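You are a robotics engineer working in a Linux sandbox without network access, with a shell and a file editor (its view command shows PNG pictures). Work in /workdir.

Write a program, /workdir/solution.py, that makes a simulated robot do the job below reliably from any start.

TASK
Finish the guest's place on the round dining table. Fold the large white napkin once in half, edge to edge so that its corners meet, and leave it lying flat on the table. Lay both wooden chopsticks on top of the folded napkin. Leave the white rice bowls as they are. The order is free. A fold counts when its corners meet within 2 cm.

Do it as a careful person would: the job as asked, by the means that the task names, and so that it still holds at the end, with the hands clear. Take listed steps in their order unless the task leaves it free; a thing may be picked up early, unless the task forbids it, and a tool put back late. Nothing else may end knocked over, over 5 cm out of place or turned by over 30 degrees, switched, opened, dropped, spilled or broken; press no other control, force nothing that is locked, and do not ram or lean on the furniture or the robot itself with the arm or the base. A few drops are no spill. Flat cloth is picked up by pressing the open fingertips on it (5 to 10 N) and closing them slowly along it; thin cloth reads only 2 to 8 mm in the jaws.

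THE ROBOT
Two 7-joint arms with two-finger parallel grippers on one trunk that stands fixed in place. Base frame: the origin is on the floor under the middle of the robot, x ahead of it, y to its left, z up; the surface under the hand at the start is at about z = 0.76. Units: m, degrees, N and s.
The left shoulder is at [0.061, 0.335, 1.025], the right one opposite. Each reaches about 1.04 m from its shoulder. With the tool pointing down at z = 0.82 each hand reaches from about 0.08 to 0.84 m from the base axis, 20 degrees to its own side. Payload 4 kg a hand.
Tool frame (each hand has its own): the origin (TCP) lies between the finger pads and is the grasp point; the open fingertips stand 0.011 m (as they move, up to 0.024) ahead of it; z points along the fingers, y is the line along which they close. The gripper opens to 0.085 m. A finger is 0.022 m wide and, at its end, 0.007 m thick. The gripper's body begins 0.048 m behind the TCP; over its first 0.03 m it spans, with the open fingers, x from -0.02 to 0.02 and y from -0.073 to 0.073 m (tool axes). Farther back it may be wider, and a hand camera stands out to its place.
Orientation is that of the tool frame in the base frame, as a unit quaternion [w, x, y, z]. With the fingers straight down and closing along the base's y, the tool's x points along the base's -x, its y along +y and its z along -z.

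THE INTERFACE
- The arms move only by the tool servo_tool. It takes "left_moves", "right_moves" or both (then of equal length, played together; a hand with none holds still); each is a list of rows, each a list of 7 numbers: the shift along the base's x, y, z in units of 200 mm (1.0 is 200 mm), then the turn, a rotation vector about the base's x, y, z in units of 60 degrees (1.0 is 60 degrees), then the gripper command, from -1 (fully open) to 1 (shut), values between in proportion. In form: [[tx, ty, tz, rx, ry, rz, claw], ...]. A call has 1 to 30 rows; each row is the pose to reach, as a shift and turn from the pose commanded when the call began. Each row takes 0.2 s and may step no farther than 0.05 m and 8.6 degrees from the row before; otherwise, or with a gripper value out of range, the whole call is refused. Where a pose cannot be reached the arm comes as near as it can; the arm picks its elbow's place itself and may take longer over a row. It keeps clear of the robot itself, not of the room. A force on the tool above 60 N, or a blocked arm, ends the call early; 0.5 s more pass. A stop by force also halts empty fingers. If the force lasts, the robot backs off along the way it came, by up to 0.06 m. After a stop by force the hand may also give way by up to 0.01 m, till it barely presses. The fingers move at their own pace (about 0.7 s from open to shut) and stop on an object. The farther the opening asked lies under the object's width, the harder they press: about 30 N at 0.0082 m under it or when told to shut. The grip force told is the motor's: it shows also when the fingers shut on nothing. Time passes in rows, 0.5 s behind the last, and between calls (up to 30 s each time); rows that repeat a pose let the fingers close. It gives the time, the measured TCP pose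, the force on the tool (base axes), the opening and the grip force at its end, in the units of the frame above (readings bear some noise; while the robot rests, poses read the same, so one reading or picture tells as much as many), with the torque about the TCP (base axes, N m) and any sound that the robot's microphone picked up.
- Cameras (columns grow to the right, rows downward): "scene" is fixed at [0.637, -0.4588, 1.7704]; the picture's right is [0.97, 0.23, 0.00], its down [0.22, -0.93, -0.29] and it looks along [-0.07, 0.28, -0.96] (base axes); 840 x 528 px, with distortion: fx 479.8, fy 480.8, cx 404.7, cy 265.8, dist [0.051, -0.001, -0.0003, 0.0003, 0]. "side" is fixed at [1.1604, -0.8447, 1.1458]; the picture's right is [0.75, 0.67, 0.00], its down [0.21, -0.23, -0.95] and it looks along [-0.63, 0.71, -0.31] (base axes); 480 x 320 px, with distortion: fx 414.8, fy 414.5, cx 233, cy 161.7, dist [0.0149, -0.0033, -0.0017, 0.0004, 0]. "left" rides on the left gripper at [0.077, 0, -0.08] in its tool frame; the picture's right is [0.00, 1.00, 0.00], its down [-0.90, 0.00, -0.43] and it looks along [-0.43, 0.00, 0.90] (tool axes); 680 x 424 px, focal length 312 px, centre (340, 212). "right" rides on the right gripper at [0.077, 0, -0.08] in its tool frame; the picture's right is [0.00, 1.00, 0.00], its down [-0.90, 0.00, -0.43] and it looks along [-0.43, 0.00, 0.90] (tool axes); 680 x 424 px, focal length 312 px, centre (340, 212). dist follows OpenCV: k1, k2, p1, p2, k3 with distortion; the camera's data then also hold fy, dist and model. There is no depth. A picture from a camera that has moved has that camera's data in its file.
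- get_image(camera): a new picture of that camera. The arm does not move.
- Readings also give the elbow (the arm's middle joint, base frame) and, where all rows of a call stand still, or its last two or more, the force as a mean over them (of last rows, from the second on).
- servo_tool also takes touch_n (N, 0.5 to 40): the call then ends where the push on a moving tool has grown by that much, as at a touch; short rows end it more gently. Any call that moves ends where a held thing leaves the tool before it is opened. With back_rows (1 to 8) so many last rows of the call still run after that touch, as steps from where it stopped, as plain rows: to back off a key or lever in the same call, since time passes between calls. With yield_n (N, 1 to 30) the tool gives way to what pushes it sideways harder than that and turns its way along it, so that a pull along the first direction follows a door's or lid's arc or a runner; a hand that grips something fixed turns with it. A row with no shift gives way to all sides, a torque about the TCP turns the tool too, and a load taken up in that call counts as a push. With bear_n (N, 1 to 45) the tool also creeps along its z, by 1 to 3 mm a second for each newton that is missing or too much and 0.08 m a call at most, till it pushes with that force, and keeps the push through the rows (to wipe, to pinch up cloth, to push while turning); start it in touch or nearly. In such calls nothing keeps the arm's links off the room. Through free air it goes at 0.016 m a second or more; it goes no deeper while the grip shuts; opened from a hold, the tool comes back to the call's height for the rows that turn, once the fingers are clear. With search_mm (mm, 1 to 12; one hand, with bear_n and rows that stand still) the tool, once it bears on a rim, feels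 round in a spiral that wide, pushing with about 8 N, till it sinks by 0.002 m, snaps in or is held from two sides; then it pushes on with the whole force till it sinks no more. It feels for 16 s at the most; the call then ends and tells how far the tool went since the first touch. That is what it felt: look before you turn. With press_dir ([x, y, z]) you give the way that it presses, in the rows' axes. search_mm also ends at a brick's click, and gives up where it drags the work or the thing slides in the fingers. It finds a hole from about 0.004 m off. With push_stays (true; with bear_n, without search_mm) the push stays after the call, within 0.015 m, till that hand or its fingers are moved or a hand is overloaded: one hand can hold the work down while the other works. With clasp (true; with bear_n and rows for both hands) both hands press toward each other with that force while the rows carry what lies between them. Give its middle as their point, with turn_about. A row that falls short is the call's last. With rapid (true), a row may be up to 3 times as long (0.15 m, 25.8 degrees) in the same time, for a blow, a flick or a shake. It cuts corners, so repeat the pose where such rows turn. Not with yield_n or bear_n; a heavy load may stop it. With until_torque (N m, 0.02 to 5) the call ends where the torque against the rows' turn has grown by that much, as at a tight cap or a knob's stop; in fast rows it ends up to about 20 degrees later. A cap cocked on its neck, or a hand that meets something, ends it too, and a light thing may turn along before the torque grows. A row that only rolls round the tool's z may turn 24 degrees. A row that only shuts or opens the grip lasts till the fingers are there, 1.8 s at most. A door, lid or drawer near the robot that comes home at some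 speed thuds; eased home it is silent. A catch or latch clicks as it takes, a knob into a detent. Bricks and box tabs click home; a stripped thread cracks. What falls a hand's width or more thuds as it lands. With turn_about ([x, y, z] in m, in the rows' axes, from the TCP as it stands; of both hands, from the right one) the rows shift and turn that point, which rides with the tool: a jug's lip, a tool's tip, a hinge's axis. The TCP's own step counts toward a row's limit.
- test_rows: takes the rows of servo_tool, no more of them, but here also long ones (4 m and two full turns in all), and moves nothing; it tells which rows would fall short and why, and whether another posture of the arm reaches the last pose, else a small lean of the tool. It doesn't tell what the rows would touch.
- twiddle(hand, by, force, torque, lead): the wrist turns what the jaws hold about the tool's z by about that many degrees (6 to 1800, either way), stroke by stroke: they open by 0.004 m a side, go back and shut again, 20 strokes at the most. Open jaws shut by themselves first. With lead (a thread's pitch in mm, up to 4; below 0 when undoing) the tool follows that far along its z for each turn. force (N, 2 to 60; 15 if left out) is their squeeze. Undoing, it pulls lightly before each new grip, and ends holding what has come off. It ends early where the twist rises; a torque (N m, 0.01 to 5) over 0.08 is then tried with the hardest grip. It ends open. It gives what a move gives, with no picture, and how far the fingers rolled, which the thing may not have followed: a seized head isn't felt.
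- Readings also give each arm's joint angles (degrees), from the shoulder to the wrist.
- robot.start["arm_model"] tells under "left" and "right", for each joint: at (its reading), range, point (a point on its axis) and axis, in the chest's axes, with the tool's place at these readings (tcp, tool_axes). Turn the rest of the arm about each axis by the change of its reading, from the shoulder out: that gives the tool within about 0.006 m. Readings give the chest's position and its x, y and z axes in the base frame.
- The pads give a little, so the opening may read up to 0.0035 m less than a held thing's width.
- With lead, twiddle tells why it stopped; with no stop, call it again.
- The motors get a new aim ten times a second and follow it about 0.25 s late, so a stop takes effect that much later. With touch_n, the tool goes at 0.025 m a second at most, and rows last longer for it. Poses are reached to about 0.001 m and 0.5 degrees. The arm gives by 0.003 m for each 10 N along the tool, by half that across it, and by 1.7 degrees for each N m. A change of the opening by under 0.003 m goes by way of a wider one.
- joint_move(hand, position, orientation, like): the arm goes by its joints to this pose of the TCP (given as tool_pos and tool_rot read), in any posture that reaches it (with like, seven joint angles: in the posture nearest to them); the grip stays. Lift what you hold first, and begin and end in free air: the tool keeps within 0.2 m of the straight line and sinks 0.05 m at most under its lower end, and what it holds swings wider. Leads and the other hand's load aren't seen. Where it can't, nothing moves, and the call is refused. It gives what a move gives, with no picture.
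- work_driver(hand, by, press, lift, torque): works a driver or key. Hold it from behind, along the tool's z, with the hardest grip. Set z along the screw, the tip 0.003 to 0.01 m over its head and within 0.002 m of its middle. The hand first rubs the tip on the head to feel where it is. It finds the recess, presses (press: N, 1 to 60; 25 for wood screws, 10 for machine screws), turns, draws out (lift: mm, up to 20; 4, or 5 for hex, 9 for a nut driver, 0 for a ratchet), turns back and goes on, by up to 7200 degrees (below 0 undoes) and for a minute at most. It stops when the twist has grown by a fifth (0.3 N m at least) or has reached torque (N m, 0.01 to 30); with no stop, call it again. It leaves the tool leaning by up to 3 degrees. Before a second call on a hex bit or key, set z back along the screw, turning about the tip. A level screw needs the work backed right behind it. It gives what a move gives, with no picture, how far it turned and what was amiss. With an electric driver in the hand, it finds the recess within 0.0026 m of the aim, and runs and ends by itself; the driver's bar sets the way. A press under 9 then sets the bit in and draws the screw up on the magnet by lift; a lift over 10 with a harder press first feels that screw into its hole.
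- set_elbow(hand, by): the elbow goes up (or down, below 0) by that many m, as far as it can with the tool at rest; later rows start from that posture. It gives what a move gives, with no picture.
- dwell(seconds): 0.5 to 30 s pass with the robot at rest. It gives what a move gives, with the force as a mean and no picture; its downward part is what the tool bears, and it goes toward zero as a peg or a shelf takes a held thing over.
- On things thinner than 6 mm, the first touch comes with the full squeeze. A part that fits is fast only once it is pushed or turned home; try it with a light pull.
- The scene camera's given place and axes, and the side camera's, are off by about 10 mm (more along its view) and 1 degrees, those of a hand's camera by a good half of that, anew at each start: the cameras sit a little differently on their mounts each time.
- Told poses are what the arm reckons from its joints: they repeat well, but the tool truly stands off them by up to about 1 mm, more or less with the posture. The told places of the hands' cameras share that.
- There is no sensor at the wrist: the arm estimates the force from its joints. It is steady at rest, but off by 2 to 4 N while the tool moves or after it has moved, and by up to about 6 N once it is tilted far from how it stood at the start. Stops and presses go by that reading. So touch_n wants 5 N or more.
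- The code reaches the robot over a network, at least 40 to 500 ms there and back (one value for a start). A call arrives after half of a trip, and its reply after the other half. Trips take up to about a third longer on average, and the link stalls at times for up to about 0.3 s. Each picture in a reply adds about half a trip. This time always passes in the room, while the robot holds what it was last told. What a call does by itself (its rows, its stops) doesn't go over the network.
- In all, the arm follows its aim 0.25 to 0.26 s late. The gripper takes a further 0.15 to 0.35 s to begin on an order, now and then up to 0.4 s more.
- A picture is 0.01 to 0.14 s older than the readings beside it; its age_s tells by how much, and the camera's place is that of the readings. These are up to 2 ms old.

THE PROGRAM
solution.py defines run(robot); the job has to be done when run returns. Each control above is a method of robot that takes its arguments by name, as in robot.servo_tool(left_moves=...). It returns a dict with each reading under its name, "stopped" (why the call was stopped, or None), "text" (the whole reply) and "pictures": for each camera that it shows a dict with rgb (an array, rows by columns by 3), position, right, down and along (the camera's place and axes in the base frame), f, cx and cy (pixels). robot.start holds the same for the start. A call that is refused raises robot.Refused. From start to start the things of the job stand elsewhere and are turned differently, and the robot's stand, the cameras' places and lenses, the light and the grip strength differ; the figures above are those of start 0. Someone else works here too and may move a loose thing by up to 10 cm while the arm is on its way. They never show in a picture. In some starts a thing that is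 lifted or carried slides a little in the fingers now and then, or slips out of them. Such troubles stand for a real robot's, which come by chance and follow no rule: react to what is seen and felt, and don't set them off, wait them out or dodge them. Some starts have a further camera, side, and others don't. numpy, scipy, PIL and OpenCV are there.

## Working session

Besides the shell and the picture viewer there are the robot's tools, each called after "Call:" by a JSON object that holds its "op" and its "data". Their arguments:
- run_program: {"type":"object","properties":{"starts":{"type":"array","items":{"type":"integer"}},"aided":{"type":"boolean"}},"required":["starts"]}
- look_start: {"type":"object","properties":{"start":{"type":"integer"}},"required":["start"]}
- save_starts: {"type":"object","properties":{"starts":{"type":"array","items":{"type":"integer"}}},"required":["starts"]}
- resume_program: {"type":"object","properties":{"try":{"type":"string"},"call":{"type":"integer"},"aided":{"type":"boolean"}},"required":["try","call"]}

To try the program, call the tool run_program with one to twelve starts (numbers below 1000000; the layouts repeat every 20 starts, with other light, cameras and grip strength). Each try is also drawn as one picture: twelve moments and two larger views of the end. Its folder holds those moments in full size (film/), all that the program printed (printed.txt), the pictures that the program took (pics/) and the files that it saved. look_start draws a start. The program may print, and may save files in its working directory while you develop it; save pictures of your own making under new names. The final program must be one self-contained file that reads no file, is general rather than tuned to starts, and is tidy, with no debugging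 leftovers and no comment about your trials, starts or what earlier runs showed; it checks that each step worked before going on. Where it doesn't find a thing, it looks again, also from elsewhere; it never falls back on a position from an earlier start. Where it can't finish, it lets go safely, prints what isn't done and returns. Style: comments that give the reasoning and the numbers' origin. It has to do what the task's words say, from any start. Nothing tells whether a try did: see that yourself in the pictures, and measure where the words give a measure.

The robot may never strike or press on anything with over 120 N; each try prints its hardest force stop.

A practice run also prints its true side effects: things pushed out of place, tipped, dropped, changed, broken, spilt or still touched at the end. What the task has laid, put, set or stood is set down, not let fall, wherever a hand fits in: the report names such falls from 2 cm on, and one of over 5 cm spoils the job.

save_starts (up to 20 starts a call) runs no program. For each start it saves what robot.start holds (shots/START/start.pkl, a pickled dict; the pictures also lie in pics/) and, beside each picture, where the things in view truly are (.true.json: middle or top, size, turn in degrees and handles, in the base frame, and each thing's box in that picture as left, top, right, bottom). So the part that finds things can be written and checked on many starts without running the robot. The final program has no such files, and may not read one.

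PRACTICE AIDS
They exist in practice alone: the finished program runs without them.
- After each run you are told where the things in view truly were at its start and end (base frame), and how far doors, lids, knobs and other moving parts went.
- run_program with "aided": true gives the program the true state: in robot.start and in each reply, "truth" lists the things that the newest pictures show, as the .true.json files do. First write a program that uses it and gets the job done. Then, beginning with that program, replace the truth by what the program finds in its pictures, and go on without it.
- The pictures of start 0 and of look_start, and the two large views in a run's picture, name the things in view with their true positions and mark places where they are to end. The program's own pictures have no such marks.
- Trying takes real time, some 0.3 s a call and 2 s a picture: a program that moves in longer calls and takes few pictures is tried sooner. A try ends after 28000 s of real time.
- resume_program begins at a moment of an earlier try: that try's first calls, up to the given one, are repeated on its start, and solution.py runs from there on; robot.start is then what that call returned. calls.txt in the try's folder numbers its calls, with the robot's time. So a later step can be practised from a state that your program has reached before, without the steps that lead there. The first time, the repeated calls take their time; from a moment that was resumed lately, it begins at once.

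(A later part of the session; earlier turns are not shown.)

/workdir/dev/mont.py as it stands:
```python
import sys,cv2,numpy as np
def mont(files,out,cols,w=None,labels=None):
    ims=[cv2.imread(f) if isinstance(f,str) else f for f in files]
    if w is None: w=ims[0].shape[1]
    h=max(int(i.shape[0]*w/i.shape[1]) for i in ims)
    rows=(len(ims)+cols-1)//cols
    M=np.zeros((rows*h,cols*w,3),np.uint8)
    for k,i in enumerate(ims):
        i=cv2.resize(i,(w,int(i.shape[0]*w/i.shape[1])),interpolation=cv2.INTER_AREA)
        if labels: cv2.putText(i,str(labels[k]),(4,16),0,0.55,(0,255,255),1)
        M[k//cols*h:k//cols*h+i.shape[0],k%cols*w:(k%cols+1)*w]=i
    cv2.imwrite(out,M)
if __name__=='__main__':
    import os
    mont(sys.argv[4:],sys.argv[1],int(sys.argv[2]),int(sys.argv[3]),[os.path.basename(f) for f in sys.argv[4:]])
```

View /workdir/dev/m1.png

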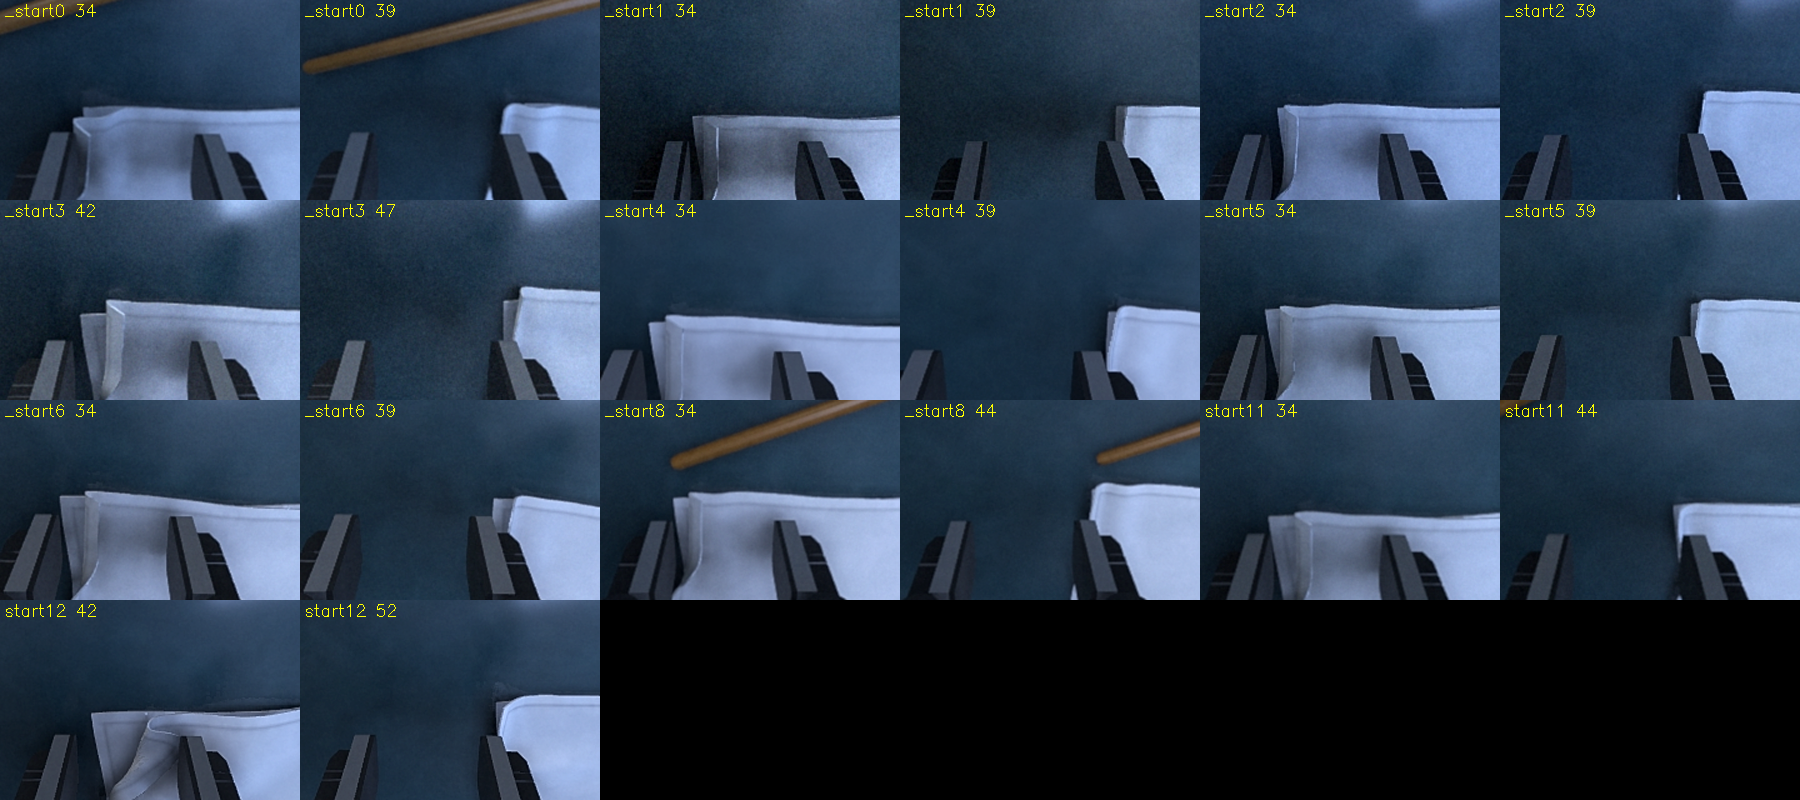

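```bash
cd /workdir/dev; wc -l main.py; cat main.py | sed -n 1,520p
```

```text
767 main.py
"""Fold the napkin in half and lay both chopsticks on it.

Everything is found with the two hand cameras, which are first calibrated on the napkin's own
corners. Both hands pinch the near corners and carry them onto the far ones; then one hand lays
the chopsticks along the folded napkin. Units are m, degrees and N, in the base frame.
"""
from collections import namedtuple

import cv2
import numpy as np
from scipy.ndimage import gaussian_filter1d
from scipy.optimize import least_squares
from scipy.spatial.transform import Rotation as Rot

HANDS = ("left", "right")
SIDE = {"left": 1, "right": -1}
UP = np.array([0.0, 0.0, 1.0])

# The robot, from its description.
TABLE = 0.76
OPEN = 0.085
TIP = 0.024                 # nearly shut fingertips stand this far ahead of the TCP
FINGER = 0.007              # thickness of a fingertip
SHOULDER = {hand: np.array([0.061, 0.335 * SIDE[hand], 1.025]) for hand in HANDS}
WRIST = 0.3095 + TIP        # from the wrist's centre to the fingertips (arm model)
REACH = 0.70                # shoulder to wrist; the arm is straight at 0.73
DOWN = Rot.from_matrix(np.diag([-1.0, 1.0, -1.0]))

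# The things, as measured in the pictures.
CLOTH = TABLE + 0.001       # top of one layer of cloth
STICK_LENGTH = 0.25
STICK_RADIUS = 0.003        # at its middle
BOWL_RADIUS = 0.054
BOWL_HEIGHT = 0.059

# The pinch closes across the cloth's edge. What lies between the fingers is doubled over and has
# to spring open again on release, so the bite is little more than the least that buckles up.
BITE = 0.016
PINCH_OPENING = 0.024
PINCH_INSET = 0.014         # half a finger's width and a margin, from the side edge
PINCH_FORCE = 7             # the middle of the 5 to 10 N that the task names
BRUSH_OPENING = 0.035
STROKES = [(0.008, 0.0045)]      # clears two flat layers, meets an edge that stands up
OVERSHOOT = 0.002
CORNER_GAP = 0.02           # the task's measure of a fold

STICK_OPENING = 0.024
CARRY_HEIGHT = 0.042        # over the 0.035 high glass turntable, and no more


class Trouble(Exception):
    """A step went wrong in a way that the program can't mend."""


Pose = namedtuple("Pose", "tip turn")            # the point between the fingertips, the tool's turn
Stick = namedtuple("Stick", "middle along length")


def unit(vector):
    return vector / np.linalg.norm(vector)


def at_height(point, z):
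    return np.array([point[0], point[1], z])


def heading(direction):
    return np.degrees(np.arctan2(direction[1], direction[0]))


def about(axis, degrees):
    return Rot.from_rotvec(axis * np.radians(degrees))


# ---------------------------------------------------------------------------------------- seeing

class View:
    """A picture of a hand camera, with the geometry that maps the room into it."""

    def __init__(self, picture, camera, gripper):
        self.rgb = picture["rgb"].astype(np.float32)
        self.place = np.array(picture["position"])
        self.axes = np.array([picture[name] for name in ("right", "down", "along")])
        self.focal = picture["f"]
        self.centre = np.array([picture["cx"], picture["cy"]])
        self.camera = camera
        # The gripper's own parts are masked, with 15 px to spare for the camera's mounting.
        free = np.ones(self.rgb.shape[:2], np.uint8)
        for part in gripper:
            cv2.fillConvexPoly(free, cv2.convexHull(self.pixels(part).astype(np.int32)), 0)
        self.free = cv2.erode(free, disc(31)).astype(np.float32)

    def pixels(self, points, mount=None):
        mount = self.camera.mount if mount is None else mount
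        local = (points - self.place) @ self.axes.T - mount[:3]
        local = local @ Rot.from_rotvec(mount[3:]).as_matrix()
        return self.centre + self.focal * local[..., :2] / np.maximum(local[..., 2:], 1e-3)

    def sample(self, points):
        """The colours at a grid of points, and which of the points the picture shows."""
        pixels = self.pixels(points).astype(np.float32)
        return (cv2.remap(self.rgb, pixels, None, cv2.INTER_LINEAR),
                cv2.remap(self.free, pixels, None, cv2.INTER_LINEAR) > 0.99)

    def warmth(self, points):
        """Red against blue: about 0 for white, -0.15 for the table, 0.2 for wood."""
        rgb, seen = self.sample(points)
        rgb = cv2.GaussianBlur(rgb / self.camera.white, (0, 0), 0.6)
        return (rgb[..., 0] - rgb[..., 2]) / (rgb.sum(-1) + 0.25), seen


class Camera:
    """What is learnt about a hand camera: how it sits on its mount, and how it shows white."""

    def __init__(self):
        self.mount = np.zeros(6)                 # shift and rotation vector, in its own axes
        self.white = np.full(3, 160.0)


def level_grid(middle, half, cell, z):
    """Points on a level square, x along the first index and y along the second."""
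    steps = np.arange(-half, half, cell)
    x, y = np.meshgrid(middle[0] + steps, middle[1] + steps, indexing="ij")
    return np.stack([x, y, np.full_like(x, z)], -1)


def disc(cells):
    return cv2.getStructuringElement(cv2.MORPH_ELLIPSE, (cells, cells))


class Napkin:
    """The napkin's outline: a near and a far corner on each hand's side."""

    def __init__(self, near, far):
        self.near, self.far = near, far
        self.middle = np.mean([*near.values(), *far.values()], axis=0)
        across = near["left"] + far["left"] - near["right"] - far["right"]
        self.left = unit(at_height(across, 0))
        self.away = np.cross(self.left, UP)
        self.width = np.linalg.norm(across) / 2
        self.depth = {hand: (far[hand] - near[hand]) @ self.away for hand in HANDS}

    def inward(self, hand):
        return -SIDE[hand] * self.left

    def corners(self):
        """Each corner, with the directions of the two edges that leave it."""
        return [(corner[hand], sign * self.away, self.inward(hand))
                for corner, sign in ((self.near, 1), (self.far, -1)) for hand in HANDS]

    @staticmethod
    def from_corners(points):
        """The inverse of corners()."""
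        return Napkin(dict(zip(HANDS, points[:2])), dict(zip(HANDS, points[2:])))

    def upright(self, hand, extra=0):
        """Fingers down and closing across the near edge, the camera on the outer side."""
        return about(UP, heading(self.away) - SIDE[hand] * (90 + extra)) * DOWN


def find_outline(views):
    """The napkin, to about a centimetre, as a large white rectangle; None if there is none."""
    cell = 0.003
    points = level_grid((0.65, 0), 0.45, cell, CLOTH)
    white = np.full(points.shape[:2], np.inf)
    for view in views:
        rgb, seen = view.sample(points)
        red = cv2.GaussianBlur(rgb[..., 0], (0, 0), 1) * seen       # the table is darkest in red
        level = max(cv2.erode(red, disc(13), borderValue=0).max(), 1)
        # Glare on the table moves from view to view, so the darkest of the views is kept.
        white = np.where(seen, np.minimum(white, red / level), white)
    best, best_fill = None, 0.8
    for threshold in (0.5, 0.58, 0.66, 0.74):
        mask = (np.isfinite(white) & (white > threshold)).astype(np.uint8)
        mask = cv2.morphologyEx(mask, cv2.MORPH_OPEN, disc(5))
        mask = cv2.morphologyEx(mask, cv2.MORPH_CLOSE, disc(7))     # bridges chopsticks lying on it
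        mask = cv2.morphologyEx(mask, cv2.MORPH_OPEN, disc(11))     # parts it from glare and floor
        for contour in cv2.findContours(mask, cv2.RETR_EXTERNAL, cv2.CHAIN_APPROX_SIMPLE)[0]:
            box = cv2.minAreaRect(contour)
            short, long = sorted(np.array(box[1]) * cell)
            if short < 0.09 or not 0.2 < long < 0.4:
                continue
            inside = cv2.drawContours(np.zeros_like(mask), [contour], 0, 1, cv2.FILLED)
            around = white[cv2.dilate(inside, disc(13)) > cv2.dilate(inside, disc(7))]
            fill = cv2.contourArea(contour) / np.prod(box[1])
            if fill > best_fill and np.mean(around < threshold) > 0.85:
                best, best_fill = box, fill
    if best is None:
        return None
    corners = [points[0, 0] + cell * np.array([i, j, 0]) for j, i in cv2.boxPoints(best)]
    away = max((unit(corners[k] - corners[k - 1]) for k in range(4)), key=lambda side: side[0])
    return Napkin.from_corners(sorted(corners, key=lambda corner: corner @ (10 * away - np.cross(UP, away))))


def find_edge(view, start, along, outward, reach):
    """A bright-to-dark edge within `reach` of a short line, as a point and a direction, or None."""
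    step = 0.0005
    lengthwise = np.linspace(0.005, 0.041, 19)
    crosswise = np.arange(-reach - 0.01, reach + 0.01, step)
    rgb, seen = view.sample(start + lengthwise[:, None, None] * along + crosswise[:, None] * outward)
    grey = rgb.mean(-1)
    blur = max(0.8 * np.linalg.norm(view.place - start) / view.focal / step, 1)   # 0.8 px
    drop = np.maximum(-2.5 * blur * gaussian_filter1d(grey, blur, axis=1, order=1), 0) * seen

    # Of all nearly parallel lines take the one with the steadiest drop, then refine each sample.
    offsets, slopes = np.meshgrid(np.arange(-reach, reach, step), np.linspace(-0.25, 0.25, 21))
    lines = offsets.reshape(-1, 1) + slopes.reshape(-1, 1) * (lengthwise - lengthwise.mean())
    lines = np.round((lines - crosswise[0]) / step).astype(int)
    rows = np.arange(len(lengthwise))
    line = lines[np.sqrt(drop)[rows, lines].sum(1).argmax()]
    half = int(2 * blur) + 1
    window = rows[:, None], np.clip(line[:, None] + np.arange(-half, half + 1), 0, len(crosswise) - 1)
    peak = drop[window].max(1)
    weight = np.maximum(drop[window] - peak[:, None] / 2, 0) + 1e-9
    found = (weight * crosswise[window[1]]).sum(1) / weight.sum(1)
    good = (peak > 0.12 * np.median(grey[window][:, 0])) & seen[window].all(1)
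    if good.mean() < 0.7:
        return None
    slope, offset = np.polyfit(lengthwise[good], found[good], 1)
    return start + offset * outward, unit(along + slope * outward)


def find_corner(view, guess, first, second, reach=0.026):
    """The cloth's corner near `guess`, whose edges run along `first` and `second`, or None."""
    corner = guess
    for distance in (reach, 0.004):
        one = find_edge(view, corner + (distance - 0.004) * first, first, -second, distance)
        if one is None:
            return None
        other = find_edge(view, one[0] + ((corner - one[0]) @ first) * one[1], second, -first, distance)
        if other is None:
            return None
        lengths = np.linalg.lstsq(np.array([one[1], -other[1]]).T, other[0] - one[0], rcond=None)[0]
        corner = one[0] + lengths[0] * one[1]
    return corner


def sharpen(napkin, views):
    """The outline with each corner measured in the nearest view that shows it well."""
    corners = []
    for guess, first, second in napkin.corners():
        nearest = sorted(views, key=lambda view: np.linalg.norm(view.place - guess))
        found = (find_corner(view, guess, first, second) for view in nearest)
        corners.append(next((corner for corner in found if corner is not None), guess))
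    return Napkin.from_corners(corners)


def fit_mount(views, napkin):
    """The mounting with which one camera's views agree on the corners; None if none fits."""
    sightings = []
    for view in views:
        for index, (guess, first, second) in enumerate(napkin.corners()):
            corner = find_corner(view, guess, first, second)
            if corner is not None:
                sightings.append((view, index, view.pixels(corner)))
    guesses = np.array([corner[0] for corner in napkin.corners()])

    def misfit(unknowns):
        # Each term is divided by its spread: 0.3 px for a sighting, the told 5 mm and 0.6 degrees
        # for the mount, 1 mm for the height of a lying corner.
        mount, corners = unknowns[:6], unknowns[6:].reshape(4, 3)
        return np.concatenate(
            [(view.pixels(corners[index], mount) - pixel) / 0.3 for view, index, pixel in sightings]
            + [mount[:3] / 0.005, mount[3:] / 0.01, ((corners - guesses) / [0.05, 0.05, 0.001]).ravel()])

    fit = least_squares(misfit, np.append(np.zeros(6), guesses), loss="cauchy", f_scale=3, x_scale=0.005)
    agreeing = np.hypot(*fit.fun[:2 * len(sightings)].reshape(-1, 2).T) < 4
    return fit.x[:6] if agreeing.sum() >= max(7, 0.75 * len(sightings)) else None


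def find_sticks(view, middle, half):
    """Thin straight wooden things in a square of the table, whole or as far as they are seen."""
    cell = 0.0015
    points = level_grid(middle, half, cell, TABLE + STICK_RADIUS)
    warmth, seen = view.warmth(points)
    ridge = cv2.morphologyEx(warmth.astype(np.float32), cv2.MORPH_TOPHAT, disc(15))
    mask = (seen & (warmth > 0.04) & (ridge > 0.06)).astype(np.uint8)
    sticks = []
    for _ in range(8):
        lines = cv2.HoughLines(mask, 2, np.pi / 360, 60)
        if lines is None:
            break
        distance, angle = lines[0, 0, :2]
        cells = np.argwhere(mask)
        places = points[tuple(cells.T)]
        member = abs(cells @ [np.sin(angle), np.cos(angle)] - distance) < 0.005 / cell
        for _ in range(3):
            centre = places[member].mean(0)
            along = np.linalg.svd(places[member] - centre, full_matrices=False)[2][0]
            position = (places - centre) @ along
            member = abs((places - centre) @ np.cross(UP, along)) < 0.006
            # Only the longest unbroken stretch of the line is one thing.
            ordered = np.sort(position[member])
            stretch = max(np.split(ordered, np.flatnonzero(np.diff(ordered) > 0.02) + 1), key=len)
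            member &= (position >= stretch[0]) & (position <= stretch[-1])
        mask[tuple(cells[member].T)] = 0
        length = stretch[-1] - stretch[0]
        if 0.07 < length < 1.2 * STICK_LENGTH and np.percentile(warmth[tuple(cells[member].T)], 75) > 0.12:
            sticks.append(Stick(centre + along * (stretch[0] + stretch[-1]) / 2, along, length))
    return sticks


def find_bowls(view, middle, half):
    """The middles of bright circles of a bowl's size, at the height of its rim."""
    cell = 0.002
    points = level_grid(middle, half, cell, TABLE + BOWL_HEIGHT)
    rgb, seen = view.sample(points)
    light = np.log(cv2.GaussianBlur(rgb[..., 0], (0, 0), 0.7) + 10)
    votes = np.zeros(light.shape)
    angles = np.linspace(0, 2 * np.pi, 36, endpoint=False)

    def shifted(image, radius, angle):
        shift = -np.round(radius / cell * np.array([np.cos(angle), np.sin(angle)])).astype(int)
        return np.roll(image, shift, (0, 1))

    for angle in angles:
        inner, outer = (BOWL_RADIUS - 0.005, angle), (BOWL_RADIUS + 0.005, angle)
        votes += (shifted(light, *inner) - shifted(light, *outer) > 0.25) & shifted(seen, *outer)
    # A straight edge or a corner follows no more than a third of the circle.
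    count, _, _, centres = cv2.connectedComponentsWithStats((votes > 0.7 * len(angles)).astype(np.uint8))
    return [points[0, 0] + cell * np.array([i, j, 0]) for j, i in centres[1:count]]


# ---------------------------------------------------------------------------------------- moving

def reaching(hand, tip, turn, outward=None):
    """The pose, with the fingers leaning outward as far as it takes to bring the tip in reach."""
    axis = unit(np.cross(tip - SHOULDER[hand] if outward is None else outward, UP))
    for lean in range(36):
        leaning = about(axis, lean) * turn
        if np.linalg.norm(tip - WRIST * leaning.apply(UP) - SHOULDER[hand]) <= REACH:
            break
    return Pose(tip, leaning)


def gripper_parts(pose, width):
    """The corners of four convex shapes that hold the two fingers and their linkages."""
    end = -0.013 * (width / OPEN) ** 2          # the fingertips draw back as they open
    inner = width / 2
    finger = [(0.011, inner, end), (0.011, inner + FINGER, end), (0.014, inner + 0.015, end - 0.018),
              (0.014, inner, end - 0.05), (0.014, inner + 0.015, end - 0.05)]
    linkage = [(0.02, inner, end - 0.05), (0.02, inner + 0.032, end - 0.05),
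               (0.02, 0.7 * inner, -0.075), (0.02, 0.073, -0.075)]
    return [pose.tip + pose.turn.apply([(face * x, side * y, z) for x, y, z in part for face in (-1, 1)])
            for part in (finger, linkage) for side in (-1, 1)]


class Arms:
    """The robot's two hands, moved by the point between their fingertips."""

    def __init__(self, robot):
        self.robot = robot
        self.readings = robot.start
        self.opening = {hand: OPEN for hand in HANDS}        # as commanded
        self.camera = {hand: Camera() for hand in HANDS}
        self.table = {hand: TABLE for hand in HANDS}         # as each hand has last felt it

    def pose(self, hand):
        w, x, y, z = self.readings[hand + "_tool_rot"]
        turn = Rot.from_quat([x, y, z, w])
        return Pose(self.readings[hand + "_tool_pos"] + TIP * turn.apply(UP), turn)

    def width(self, hand):
        return self.readings[hand + "_gripper_width"]

    def look(self, hand):
        picture = self.robot.get_image(camera=hand)["pictures"][hand]
        return View(picture, self.camera[hand], gripper_parts(self.pose(hand), self.width(hand)))

    def play(self, paths, **options):
        """Runs a list of (pose, opening) for each hand; gives the reason if it was stopped."""
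        for first in range(0, len(next(iter(paths.values()))), 30):
            moves = {}
            for hand, path in paths.items():
                now = self.pose(hand)
                moves[hand + "_moves"] = [
                    [*((pose.tip - now.tip - TIP * (pose.turn.apply(UP) - now.turn.apply(UP))) / 0.2).tolist(),
                     *((pose.turn * now.turn.inv()).as_rotvec(degrees=True) / 60).tolist(),
                     1 - 2 * opening / OPEN]
                    for pose, opening in path[first:first + 30]]
                self.opening[hand] = path[-1][1]
            self.readings = self.robot.servo_tool(**moves, **options)
            if self.readings["stopped"]:
                return self.readings["stopped"]
        return None

    def move(self, *goals, opening=None, step=0.04, **options):
        """Goes straight to each {hand: pose} in turn; gives the reason if it was stopped."""
        last = {hand: self.pose(hand) for hand in goals[0]}
        paths = {hand: [] for hand in last}
        for goal in goals:
            shifts = {hand: goal[hand].tip - last[hand].tip for hand in last}
            turns = {hand: (goal[hand].turn * last[hand].turn.inv()).as_rotvec() for hand in last}
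            rows = 1 + int(max(max(np.linalg.norm(shifts[hand]) / step,
                                   np.degrees(np.linalg.norm(turns[hand])) / 7.5) for hand in last))
            for hand, (tip, turn) in last.items():
                paths[hand] += [(Pose(tip + part * shifts[hand], Rot.from_rotvec(part * turns[hand]) * turn),
                                 self.opening[hand] if opening is None else opening)
                                for part in np.arange(1, rows + 1) / rows]
            last = goal
        return self.play(paths, **options)

    def travel(self, *goals, **options):
        """A move through free air, which nothing should stop."""
        stopped = self.move(*goals, **options)
        if stopped:
            raise Trouble("the arm was stopped: " + stopped)

    def grip(self, hands, openings, **options):
        """Sets the fingers to each of the openings in turn, a row for each, in place."""
        return self.play({hand: [(self.pose(hand), opening) for opening in openings] for hand in hands},
                         **options)

    def raised(self, hand, height):
        """The present pose, with the fingertips at least this high over the table."""
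        tip, turn = self.pose(hand)
        return reaching(hand, at_height(tip, max(tip[2], TABLE + height)), turn)

    def take_posture(self, hand, pose):
        """Goes to a pose with the elbow up and the last joint well inside its range."""
        bearing = -SIDE[hand] * heading(pose.tip - SHOULDER[hand])
        yaw = -SIDE[hand] * heading(-pose.turn.apply([1, 0, 0]))
        self.readings = self.robot.joint_move(
            hand=hand, position=(pose.tip - TIP * pose.turn.apply(UP)).tolist(),
            orientation=np.roll(pose.turn.as_quat(), 1).tolist(),
            like=[bearing, 30, 0, 80, 0, 70, yaw - 180 - bearing])
        if self.readings["stopped"]:
            raise Trouble("the arm was stopped: " + self.readings["stopped"])


def lookout(hand, x, y, height):
    """A pose to look from, pointing a little ahead, with the camera on the hand's outer side."""
    turn = Rot.from_euler("zy", [-90 * SIDE[hand], -15], degrees=True) * DOWN
    return reaching(hand, np.array([x, y, TABLE + height]), turn)


def parked(hand):
    return lookout(hand, 0.48, 0.3 * SIDE[hand], 0.3)


# ------------------------------------------------------------------------------------ the napkin

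def look_for_napkin(arms):
    """The napkin's outline and the views that gave it, from one pair of lookouts or more."""
    earlier = []
    for x, y, spread, height in ((0.55, 0, 0.15, 0.33), (0.63, 0, 0.12, 0.3), (0.57, 0.14, 0.15, 0.33),
                                 (0.57, -0.14, 0.15, 0.33), (0.48, 0, 0.22, 0.38)):
        arms.travel({hand: lookout(hand, x, y + SIDE[hand] * spread, height) for hand in HANDS}, opening=OPEN)
        views = [arms.look(hand) for hand in HANDS]
        for chosen in (views + earlier, views) if earlier else (views,):
            napkin = find_outline(chosen)
            if napkin:
                return sharpen(napkin, chosen), views
        earlier = views
    raise Trouble("the napkin was not found")


def calibrate(arms):
    """Learns each camera's mounting and white from the open napkin, and gives the napkin.

    The cameras sit some 5 mm off, and the pinch has to be right to 2 mm. Views with the hand
    turned tell a shift of the camera from a shift of the napkin; views from two heights, its tilt.
    """
    for attempt in range(3):
        napkin, first = look_for_napkin(arms)
        views = {hand: [view] for hand, view in zip(HANDS, first)}
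        for ahead, aside, height, extra in ((0.05, 0.11, 0.23, 90), (0.02, 0.12, 0.15, 45), (0, 0.12, 0.17, 0)):
            arms.travel({hand: reaching(
                hand, napkin.middle + (ahead - 0.02 * attempt) * napkin.away - aside * napkin.inward(hand)
                + height * UP, napkin.upright(hand, extra)) for hand in HANDS})
            for hand in HANDS:
                views[hand].append(arms.look(hand))
        mounts = {hand: fit_mount(views[hand], napkin) for hand in HANDS}
        if all(mount is not None for mount in mounts.values()):
            for hand in HANDS:
                arms.camera[hand].mount = mounts[hand]
                rgb, seen = views[hand][-1].sample(level_grid(napkin.middle, 0.08, 0.004, CLOTH))
                arms.camera[hand].white = np.median(rgb[seen], axis=0)
            return sharpen(napkin, [views[hand][-1] for hand in HANDS])
    raise Trouble("the views of the napkin do not agree")


def holds_cloth(arms, hand):
    """Doubled cloth keeps the fingers some 1.5 mm apart; on nothing they shut to 0."""
    return arms.opening[hand] == 0 and arms.width(hand) > 0.0006


def pinch_corners(arms, napkin):
    """Takes a near corner in each hand. Gives each hand's bite, or None if a corner is not there."""
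    bite = {hand: BITE for hand in HANDS}
    corner = dict(napkin.near)

    def over(hand, height):
        tip = corner[hand] + (bite[hand] - PINCH_OPENING / 2) * napkin.away + PINCH_INSET * napkin.inward(hand)
        return reaching(hand, at_height(tip, arms.table[hand] + height), napkin.upright(hand), napkin.away)

    hands = HANDS
    for _ in range(4):
        arms.travel({hand: over(hand, 0.06) for hand in hands}, opening=0.05)
        for hand in hands:
            corner[hand] = find_corner(arms.look(hand), corner[hand], napkin.away, napkin.inward(hand))
            if corner[hand] is None:
                return None
        arms.travel({hand: over(hand, 0.02) for hand in hands}, opening=PINCH_OPENING)
        arms.move({hand: over(hand, 0.005) for hand in hands}, touch_n=8)
        arms.grip(hands, [PINCH_OPENING] * 5, bear_n=PINCH_FORCE)
        print("bite", {hand: round((arms.pose(hand).tip - corner[hand]) @ napkin.away + PINCH_OPENING / 2, 4) for hand in hands}, corner)
        arms.grip(hands, [*np.linspace(PINCH_OPENING, 0, 6)[1:], 0, 0, 0], bear_n=PINCH_FORCE)
        for hand in hands:
            arms.table[hand] = arms.pose(hand).tip[2] - 0.001
        arms.move({hand: over(hand, 0.012) for hand in hands}, step=0.01)
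        hands = [hand for hand in HANDS if not holds_cloth(arms, hand)]
        if not hands:
            return bite
        arms.grip(hands, [PINCH_OPENING])
        for hand in hands:
            bite[hand] += 0.0015
    return None
```

```bash
cd /workdir/dev; sed -n 520,767p main.py; cat wrap.py; cat ident.py; cat x1.py; cat summ.py
```

```text
def carry_over(arms, napkin, bite):
    """Carries the pinched corners onto the far ones and lets go. False if one slipped out."""
    away = napkin.away
    length = np.mean(list(napkin.depth.values()))
    start = {hand: arms.pose(hand).tip for hand in HANDS}
    far = dict(napkin.far)

    def pose(hand, point, height):
        return reaching(hand, at_height(point, arms.table[hand] + height), napkin.upright(hand), away)

    def goal(hand):
        # Once it is free, the doubled bite lies out ahead of the fingers.
        return far[hand] + PINCH_INSET * napkin.inward(hand) - (bite[hand] + OVERSHOOT) * away

    def carried(*goals):
        stopped = arms.move(*goals, step=0.02)
        return not stopped and all(holds_cloth(arms, hand) for hand in HANDS)

    def follow_far_corners(reach):
        found = {hand: find_corner(arms.look(hand), far[hand], -away, napkin.inward(hand), reach)
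                 for hand in HANDS}
        print("far", found)
        shifts = [found[hand] - far[hand] for hand in HANDS if found[hand] is not None]
        for hand in HANDS:
            if found[hand] is not None:
                far[hand] = found[hand]
            elif shifts:
                far[hand] = far[hand] + shifts[0]
        return len(shifts) == 2

    # Lifting the edge straight up draws the rest some way toward the robot, which takes the far
    # corners clear of the turntable and into easier reach. They are followed by eye.
    lift = 0.41 * length
    if not carried({hand: pose(hand, start[hand], lift) for hand in HANDS},
                   {hand: pose(hand, start[hand] + 0.21 * length * away, lift) for hand in HANDS}):
        return False
    for hand in HANDS:
        far[hand] = far[hand] - lift / 2 * away
    sure = follow_far_corners(0.035)
    # The way down stays inside the circle about the crease, so the cloth is never taut.
    for back, height in ((0.36, 0.39), (0.2, 0.3), (0.07, 0.14)):
        if not carried({hand: pose(hand, goal(hand) - back * length * away, height * length) for hand in HANDS}):
            return False
        if not sure or back < 0.1:
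            sure = follow_far_corners(0.01 if sure else 0.035)

    # A leaning hand has its near finger lower, the more so once it is open.
    def brushing(hand, ahead, height, aside=0):
        tip, turn = pose(hand, goal(hand) + ahead * away - aside * napkin.inward(hand), height)
        return Pose(tip + (BRUSH_OPENING / 2 + FINGER) * (turn.apply(UP) @ away) * UP, turn)

    if not carried({hand: brushing(hand, 0, 0.0075) for hand in HANDS}):
        return False
    arms.grip(HANDS, [BRUSH_OPENING] * 2)
    # The edge keeps a curl from the pinch. The near finger strokes it out flat.
    for aside, height in STROKES:
        arms.move({hand: brushing(hand, 0, arms.pose(hand).tip[2] - arms.table[hand], aside) for hand in HANDS})
        arms.move({hand: brushing(hand, 0, height, aside) for hand in HANDS},
                  {hand: brushing(hand, BRUSH_OPENING / 2 + bite[hand] + 0.012, height, aside) for hand in HANDS}, step=0.005)
        arms.travel({hand: arms.raised(hand, 0.03) for hand in HANDS})
    return True


def fold_napkin(arms):
    napkin = calibrate(arms)
    bite = pinch_corners(arms, napkin)
    if not bite:
        raise Trouble("no pinch")
    if not carry_over(arms, napkin, bite):
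        raise Trouble("slipped")
    arms.travel({hand: arms.raised(hand, 0.1) for hand in HANDS})
    folded, _ = look_for_napkin(arms)
    print("gaps", {hand: round(2 * folded.depth[hand] - napkin.depth[hand], 4) for hand in HANDS},
          folded.width - napkin.width)
    return folded


# -------------------------------------------------------------------------------- the chopsticks

def distance_to(stick, points):
    offset = (points - stick.middle) * [1, 1, 0]
    along = np.clip(offset @ stick.along, -stick.length / 2, stick.length / 2)
    return np.linalg.norm(offset - along[..., None] * stick.along, axis=-1)


def lies_on(stick, napkin):
    """Whole, and with both ends over the cloth or no more than 1 cm beyond it."""
    ends = stick.middle + np.outer([-0.5, 0.5], stick.along) * stick.length - napkin.middle
    return (stick.length > 0.85 * STICK_LENGTH
            and abs(ends @ napkin.away).max() < min(napkin.depth.values()) / 2
            and abs(ends @ napkin.left).max() < napkin.width / 2 + 0.01)


def grip_turn(hand, along):
    """Fingers down and closing across `along`, in the half turn that the last joint allows."""
    return about(UP, -SIDE[hand] * ((-SIDE[hand] * heading(along) - 45) % 180 + 45)) * DOWN


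def look_for_loose_stick(arms, napkin):
    """A chopstick, or a part of one, that is not on the napkin; None if none is seen."""
    for hand, x, y in (("right", 0.56, -0.36), ("right", 0.56, -0.56), ("right", 0.66, -0.26),
                       ("right", 0.45, -0.45), ("left", 0.56, 0.36), ("left", 0.6, 0.56)):
        arms.travel({each: lookout(each, x, y, 0.33) if each == hand else parked(each) for each in HANDS},
                    opening=OPEN)
        loose = [stick for stick in find_sticks(arms.look(hand), (0.65, y), 0.36)
                 if distance_to(stick, napkin.middle) > min(napkin.depth.values()) / 2]
        if loose:
            return min(loose, key=lambda stick: np.linalg.norm(stick.middle - napkin.middle))
    return None


def study_stick(arms, hand, stick):
    """Looks along the chopstick from above. Gives it whole, the other sticks and the bowls."""
    for _ in range(3):
        turn = grip_turn(hand, stick.along)
        arms.travel({hand: reaching(hand, at_height(stick.middle + 0.05 * turn.apply([1, 0, 0]), TABLE + 0.24), turn)},
                    opening=OPEN)
        view = arms.look(hand)
        sticks = sorted(find_sticks(view, stick.middle, 0.3), key=lambda each: distance_to(each, stick.middle))
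        if not sticks:
            break
        stick = sticks[0]
        if stick.length > 0.9 * STICK_LENGTH:
            return stick, sticks[1:], find_bowls(view, stick.middle, 0.3)
    return None


def choose_grip(hand, stick, others, bowls):
    """How far from its middle to take the stick so that the gripper has room; None if nowhere."""
    best, best_score = None, -np.inf
    turn = grip_turn(hand, stick.along)
    across = np.cross(UP, stick.along)
    for offset in np.arange(-0.08, 0.081, 0.01):
        place = stick.middle + offset * stick.along

        def outline(half_along, half_across):
            return np.array([place + a * half_along * stick.along + b * half_across * across
                             for a in (-1, 0, 1) for b in np.linspace(-1, 1, 9)])

        # The fingers' ends must miss other sticks. At the height of a bowl's rim the gripper
        # measures 0.04 by 0.095 m.
        room = [0.012]
        room += [distance_to(other, outline(0.011, STICK_OPENING / 2 + FINGER)).min() - STICK_RADIUS
                 for other in others]
        room += [np.linalg.norm((outline(0.02, 0.048) - bowl)[:, :2], axis=1).min() - BOWL_RADIUS for bowl in bowls]
        lean = (reaching(hand, place, turn).turn * turn.inv()).magnitude()
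        score = min(room) - 0.05 * abs(offset) - 0.02 * lean
        if min(room) > 0.002 and score > best_score:
            best, best_score = offset, score
    return best


def pick_stick(arms, hand, stick, offset):
    """Takes the stick at `offset` from its middle. Gives it as it lay, or None if that failed."""
    def over(height):
        return {hand: reaching(hand, at_height(stick.middle + offset * stick.along, arms.table[hand] + height),
                               grip_turn(hand, stick.along))}

    # A last look from just over the bowls' height, for the stick may have been moved meanwhile.
    arms.travel(over(BOWL_HEIGHT + 0.015))
    ends = stick.middle + np.outer([-0.5, 0.5], stick.along) * stick.length
    if not any(distance_to(stick, seen.middle + np.outer([-0.5, 0.5], seen.along) * seen.length).max() < 0.006
               and seen.length > 0.5 * STICK_LENGTH for seen in find_sticks(arms.look(hand), stick.middle, 0.2)):
        return None
    arms.grip([hand], [STICK_OPENING])
    arms.travel(over(0.02), step=0.03)
    arms.move(over(-0.004), touch_n=5)
    tip, turn = arms.pose(hand)
    if tip[2] > arms.table[hand] + 0.004:            # a finger stands on something
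        return None
    arms.travel({hand: Pose(tip + 0.002 * UP, turn)})
    arms.grip([hand], [0, 0])
    return stick if holds_stick(arms, hand) else None


def holds_stick(arms, hand):
    return arms.opening[hand] == 0 and 0.0008 < arms.width(hand) < 0.012


def lay_stick(arms, hand, stick, offset, bowls, napkin, lane):
    """Carries the held stick low over the table and sets it down along the napkin."""
    tip, turn = arms.pose(hand)
    swing = napkin.upright(hand) * grip_turn(hand, stick.along).inv()
    middle = napkin.middle + lane * napkin.away
    target = middle + offset * swing.apply(stick.along)
    shift = at_height(target - tip, 0)
    in_the_way = any(distance_to(stick, bowl - np.outer(np.linspace(0, 1, 40), shift)).min() < BOWL_RADIUS + 0.008
                     for bowl in bowls)
    height = arms.table[hand] + (BOWL_HEIGHT + 0.02 if in_the_way else CARRY_HEIGHT)

    def over(z):
        # Any lean is about the stick's own axis, so that it stays level.
        return {hand: reaching(hand, at_height(target, z), swing * turn, napkin.away)}

    slope = over(TABLE)[hand].turn.apply(UP) @ napkin.away
    stopped = arms.move({hand: Pose(at_height(tip, height), turn)},
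                        {hand: reaching(hand, at_height(target, height), turn, np.cross(UP, stick.along)
                                        * np.sign(np.cross(UP, stick.along) @ (target - SHOULDER[hand])))},
                        over(height), step=0.025)
    if stopped or not holds_stick(arms, hand):
        return False
    arms.move(over(arms.table[hand] + 0.005 + (0.008 + FINGER) * abs(slope)), touch_n=5)
    arms.grip([hand], [0.016] * 2)
    arms.travel({hand: arms.raised(hand, 0.05)}, step=0.015)
    return True


def lay_chopsticks(arms, napkin):
    for _ in range(8):
        napkin, views = look_for_napkin(arms)
        laid = max(([stick for stick in find_sticks(view, napkin.middle, 0.2) if lies_on(stick, napkin)]
                    for view in views), key=len)
        print("laid", laid)
        if len(laid) >= 2:
            return
        stick = look_for_loose_stick(arms, napkin)
        if stick is None:
            raise Trouble("a chopstick was not found")
        hand = "left" if stick.middle[1] > napkin.middle[1] else "right"
        studied = study_stick(arms, hand, stick)
        print("studied", studied)
        if studied is None:
            continue
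        stick, others, bowls = studied
        offset = choose_grip(hand, stick, others, bowls)
        print("offset", offset)
        if offset is None:
            raise Trouble("no room")
        lane = max((-0.015, 0.022), key=lambda lane: min(
            [distance_to(other, napkin.middle + lane * napkin.away) for other in laid] + [1]))
        if not (pick_stick(arms, hand, stick, offset) and lay_stick(arms, hand, stick, offset, bowls, napkin, lane)):
            print("failed")
            arms.grip([hand], [STICK_OPENING])
        arms.travel({hand: arms.raised(hand, 0.12)})
    raise Trouble("the chopsticks are not on the napkin")


def run(robot):
    arms = Arms(robot)
    try:
        for hand in HANDS:
            arms.take_posture(hand, parked(hand))
        napkin = fold_napkin(arms)
        lay_chopsticks(arms, napkin)
        print("Done: the napkin is folded and both chopsticks lie on it.")
    except (Trouble, robot.Refused) as trouble:
        print("Not done:", trouble)

# ---- development wrapper (not part of the solution) ----
import pickle as _pickle, traceback as _tb, builtins as _bi
_out=open('out.txt','w')
def print(*a): _out.write(' '.join(map(str,a))+'\n'); _out.flush()
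np.set_printoptions(suppress=True,precision=4,linewidth=200)
class _Rec:
    def __init__(s,robot): s._r=robot; s.start=robot.start; s.Refused=robot.Refused; s.log=[]; s.last=robot.start; s.hook=None
    def __getattr__(s,name):
        f=getattr(s._r,name)
        def call(**kw):
            if s.hook: kw=s.hook(s,name,kw) or kw
            r=f(**kw); fn=[fr.name for fr in _tb.extract_stack()[:-1] if fr.name not in ('<listcomp>','<dictcomp>','<genexpr>','play','call')]
            fn=fn[fn.index('_run')+1:] if '_run' in fn else fn[-3:]
            s.log.append((name,kw,r,fn)); t=r.get('truth') or []
            line=f"{len(s.log):3d} {'/'.join(fn[-2:]):34s}"
            if name=='get_image': line+=kw['camera']
            else:
                s.last=r; line+=f"t {r['t']:.0f}"
                for h in HANDS:
                    if h+'_moves' in kw or kw.get('hand')==h:
                        line+=f" {h[0]} {np.round(np.array(r[h+'_tool_pos'])*1000,1).tolist()} Fz {r[h+'_ft_force'][2]:.0f} w {r[h+'_gripper_width']*1000:.1f} g {r[h+'_grip_force']:.0f}"
                n=[o for o in t if o['name']=='napkin']
                if n and 'own_corners' in n[0] and any('pinch' in x or 'carry' in x for x in fn):
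                    c=np.array(n[0]['own_corners'])*1000; u=np.array([.989,-.148,0]); v=np.array([.148,.989,0])
                    line+=f" | top {n[0]['top_z']} L {np.round([(c[1]-c[0])@u,-(c[1]-c[0])@v,(c[1]-c[0])[2]]).astype(int)} R {np.round([(c[2]-c[3])@u,(c[2]-c[3])@v,(c[2]-c[3])[2]]).astype(int)}"
                if r['stopped']: line+=' STOP '+r['stopped'][:70]
            print(line); return r
        return call
_run=run
def run(robot):
    R=_Rec(robot)
    if '_setup' in globals(): _setup(R)
    try: _run(R)
    except Exception: print(_tb.format_exc()); _bi.print(_tb.format_exc()[-600:])
    _pickle.dump((robot.start,R.log),open('log.pkl','wb'))
_T={0: [0.4492, 0.0974, 0.4972, -0.3838], 1: [0.5118, 0.1817, 0.4852, -0.2456], 2: [0.5128, 0.1795, 0.4732, -0.2678], 3: [0.4563, 0.0567, 0.4811, -0.3464], 4: [0.457, 0.0497, 0.4963, -0.3834], 5: [0.459, 0.0235, 0.5139, -0.3594], 6: [0.5315, 0.1157, 0.4916, -0.232], 7: [0.5129, 0.1812, 0.5526, -0.2963], 8: [0.5325, 0.1053, 0.5139, -0.3584], 9: [0.5354, 0.0946, 0.4639, -0.4274], 10: [0.5276, 0.1314, 0.4809, -0.2531], 11: [0.5173, 0.1658, 0.5648, -0.2724], 12: [0.5369, 0.0859, 0.5156, -0.3555], 13: [0.4536, 0.0757, 0.478, -0.3639], 14: [0.5187, 0.1607, 0.5448, -0.3103], 15: [0.4557, 0.0598, 0.4645, -0.2818], 16: [0.4538, 0.075, 0.527, -0.3398], 17: [0.4562, 0.0569, 0.558, -0.4518], 18: [0.5306, 0.1176, 0.5401, -0.3187], 19: [0.5321, 0.1073, 0.5178, -0.3539]}
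def ident(robot):
    x=np.r_[robot.start['left_tool_pos'][:2],robot.start['right_tool_pos'][:2]]
    return min(_T,key=lambda k:np.linalg.norm(x-_T[k]))
VAR={0:dict(STROKES=[(0.008,0.0045)]),1:dict(STROKES=[(0.008,0.0045)]),2:dict(STROKES=[(0.008,0.0045)],BITE=0.0145),3:dict(STROKES=[(0.008,0.0045)],BITE=0.013),
4:dict(STROKES=[(0.008,0.003)]),5:dict(STROKES=[(0.008,0.003)]),6:dict(STROKES=[(0.008,0.003)],BITE=0.0145),7:dict(STROKES=[(0.008,0.003)],BITE=0.013),
8:dict(STROKES=[(0.008,0.005),(0.008,0.003)]),10:dict(STROKES=[(0.008,0.005),(0.008,0.003)],BITE=0.0145),11:dict(STROKES=[(0.008,0.005),(0.008,0.002)],BITE=0.0145),12:dict(STROKES=[(0.008,0.005),(0.008,0.003)],BITE=0.0115)}
def _setup(R):
    V=VAR[ident(R)]; globals().update(V); print('note',V)
    def hook(s,name,kw):
        if s.log and s.log[-1][0]=='servo_tool' and 'carry_over' in s.log[-1][3] and (s.log[-1][3][-1]=='grip' or 'travel' in s.log[-1][3]):
            for h in HANDS: s.log.append(('get_image',dict(camera=h),s._r.get_image(camera=h),['extra']))
    R.hook=hook
def lay_chopsticks(*a): pass
import sys,glob,re,pickle,numpy as np
np.set_printoptions(suppress=True,linewidth=220)
u=np.array([.989,-.148,0]); v=np.array([.148,.989,0])
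def gaps(t):
    n=[o for o in t if o['name']=='napkin']
    if not n or 'own_corners' not in n[0]: return None
    c=np.array(n[0]['own_corners'])*1000
    return n[0],np.round([(c[1]-c[0])@u,-(c[1]-c[0])@v,(c[1]-c[0])[2]]).astype(int),np.round([(c[2]-c[3])@u,(c[2]-c[3])@v,(c[2]-c[3])[2]]).astype(int)
for d in sorted(glob.glob(f'../runs/{sys.argv[1]}_start*'),key=lambda d:int(d.split('start')[1])):
    T=open(d+'/out.txt').read(); L=T.splitlines()
    print('==',d[8:],'|',L[-1][:90],'| calls',len([l for l in L if re.match(r' *\d+ ',l)]))
    print('   bite',[re.findall(r'float64\((.*?)\)',l) for l in L if l.startswith('bite')],'farNone',[l.count('None') for l in L if l.startswith('far')],'gaps',[re.findall(r'-?0\.\d{1,4}',l)[:3] for l in L if l.startswith('gaps')])
    cl=[l for l in L if '| top' in l]
    idx=[i for i,l in enumerate(cl) if 'carry_over/grip' in l]
    for i in idx: print('   ',' >> '.join(re.sub(r' +',' ',l.split('| top')[1]) for l in [l for l in cl[i-1:i+9] if "carried" in l or "grip" in l or "travel" in l]))
    for l in L:
        if 'STOP' in l and 'force on the tool changed' not in l or l.startswith('failed') or l.startswith('studied None') or l.startswith('note'): print('   !',l[:90],l[l.find('STOP'):] if 'STOP' in l else '')
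```

```bash
cd /workdir/dev; cat rp.py; ls ../runs; ls ../runs/011* | head -30
```

```text
import pickle,sys,cv2,numpy as np
from mont import mont
def load(d): return pickle.load(open(d+'/log.pkl','rb'))
def pic(log,n):
    name,kw,r,fn=log[n-1]; return r['pictures'][kw['camera']]
def show(d,ns,out='m1.png',cols=3,w=600,box=None):
    st,log=load(d); ims=[]
    for n in ns:
        i=pic(log,n)['rgb'][...,::-1]
        if box: i=i[box[1]:box[1]+box[3],box[0]:box[0]+box[2]]
        i=np.ascontiguousarray(i); ims.append(cv2.convertScaleAbs(i,alpha=235/np.percentile(i,99.5)))
    mont(ims,out,cols,w,[f'{d[-8:]} {n}' for n in ns])
if __name__=='__main__': show('../runs/'+sys.argv[1],[int(a) for a in sys.argv[2:]])
def view(log,n,cams,M):
    last=[r for name,kw,r,fn in log[:n] if name!='get_image'][-1]; h=log[n-1][1]['camera']
    class R: start=last
    A=M.Arms(R)
    return M.View(pic(log,n),cams[h],M.gripper_parts(A.pose(h),A.width(h)))
class Replay:
    """plays a log back to the program, as long as the kinds of calls match"""
    class Refused(Exception): pass
    class End(BaseException): pass
    def __init__(s,d,stop=10**6): s.start,s.log=load(d); s.i=0; s.stop=stop
    def __getattr__(s,name):
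        def call(**kw):
            if s.i>=min(len(s.log),s.stop) or s.log[s.i][0]!=name or s.log[s.i][1].get('camera')!=kw.get('camera'): raise s.End(s.i)
            s.i+=1; return s.log[s.i-1][2]
        return call
002_start0
003_start0
004_start0
004_start4
005_start0
006_start0
006_start1
006_start2
006_start3
006_start5
006_start6
006_start7
006_start8
007_start1
007_start10
007_start11
007_start12
007_start13
007_start14
007_start2
007_start3
007_start5
007_start7
007_start8
007_start9
008_start1
008_start10
008_start11
008_start12
008_start13
008_start14
008_start2
008_start3
008_start5
008_start7
008_start8
008_start9
009_start0
009_start9
010_start0
010_start1
010_start10
010_start11
010_start12
010_start2
010_start3
010_start4
010_start5
010_start6
010_start7
010_start8
011_start0
011_start1
011_start10
011_start11
011_start12
011_start2
011_start3
011_start4
011_start5
011_start6
011_start7
011_start8
../runs/011_start0:
calls.txt
film
film.png
log.pkl
out.txt
pics
printed.txt
solution.py

../runs/011_start1:
calls.txt
film
film.png
log.pkl
out.txt
pics
printed.txt
solution.py

../runs/011_start10:
calls.txt
film
film.png
log.pkl
out.txt
pics
printed.txt
solution.py
```

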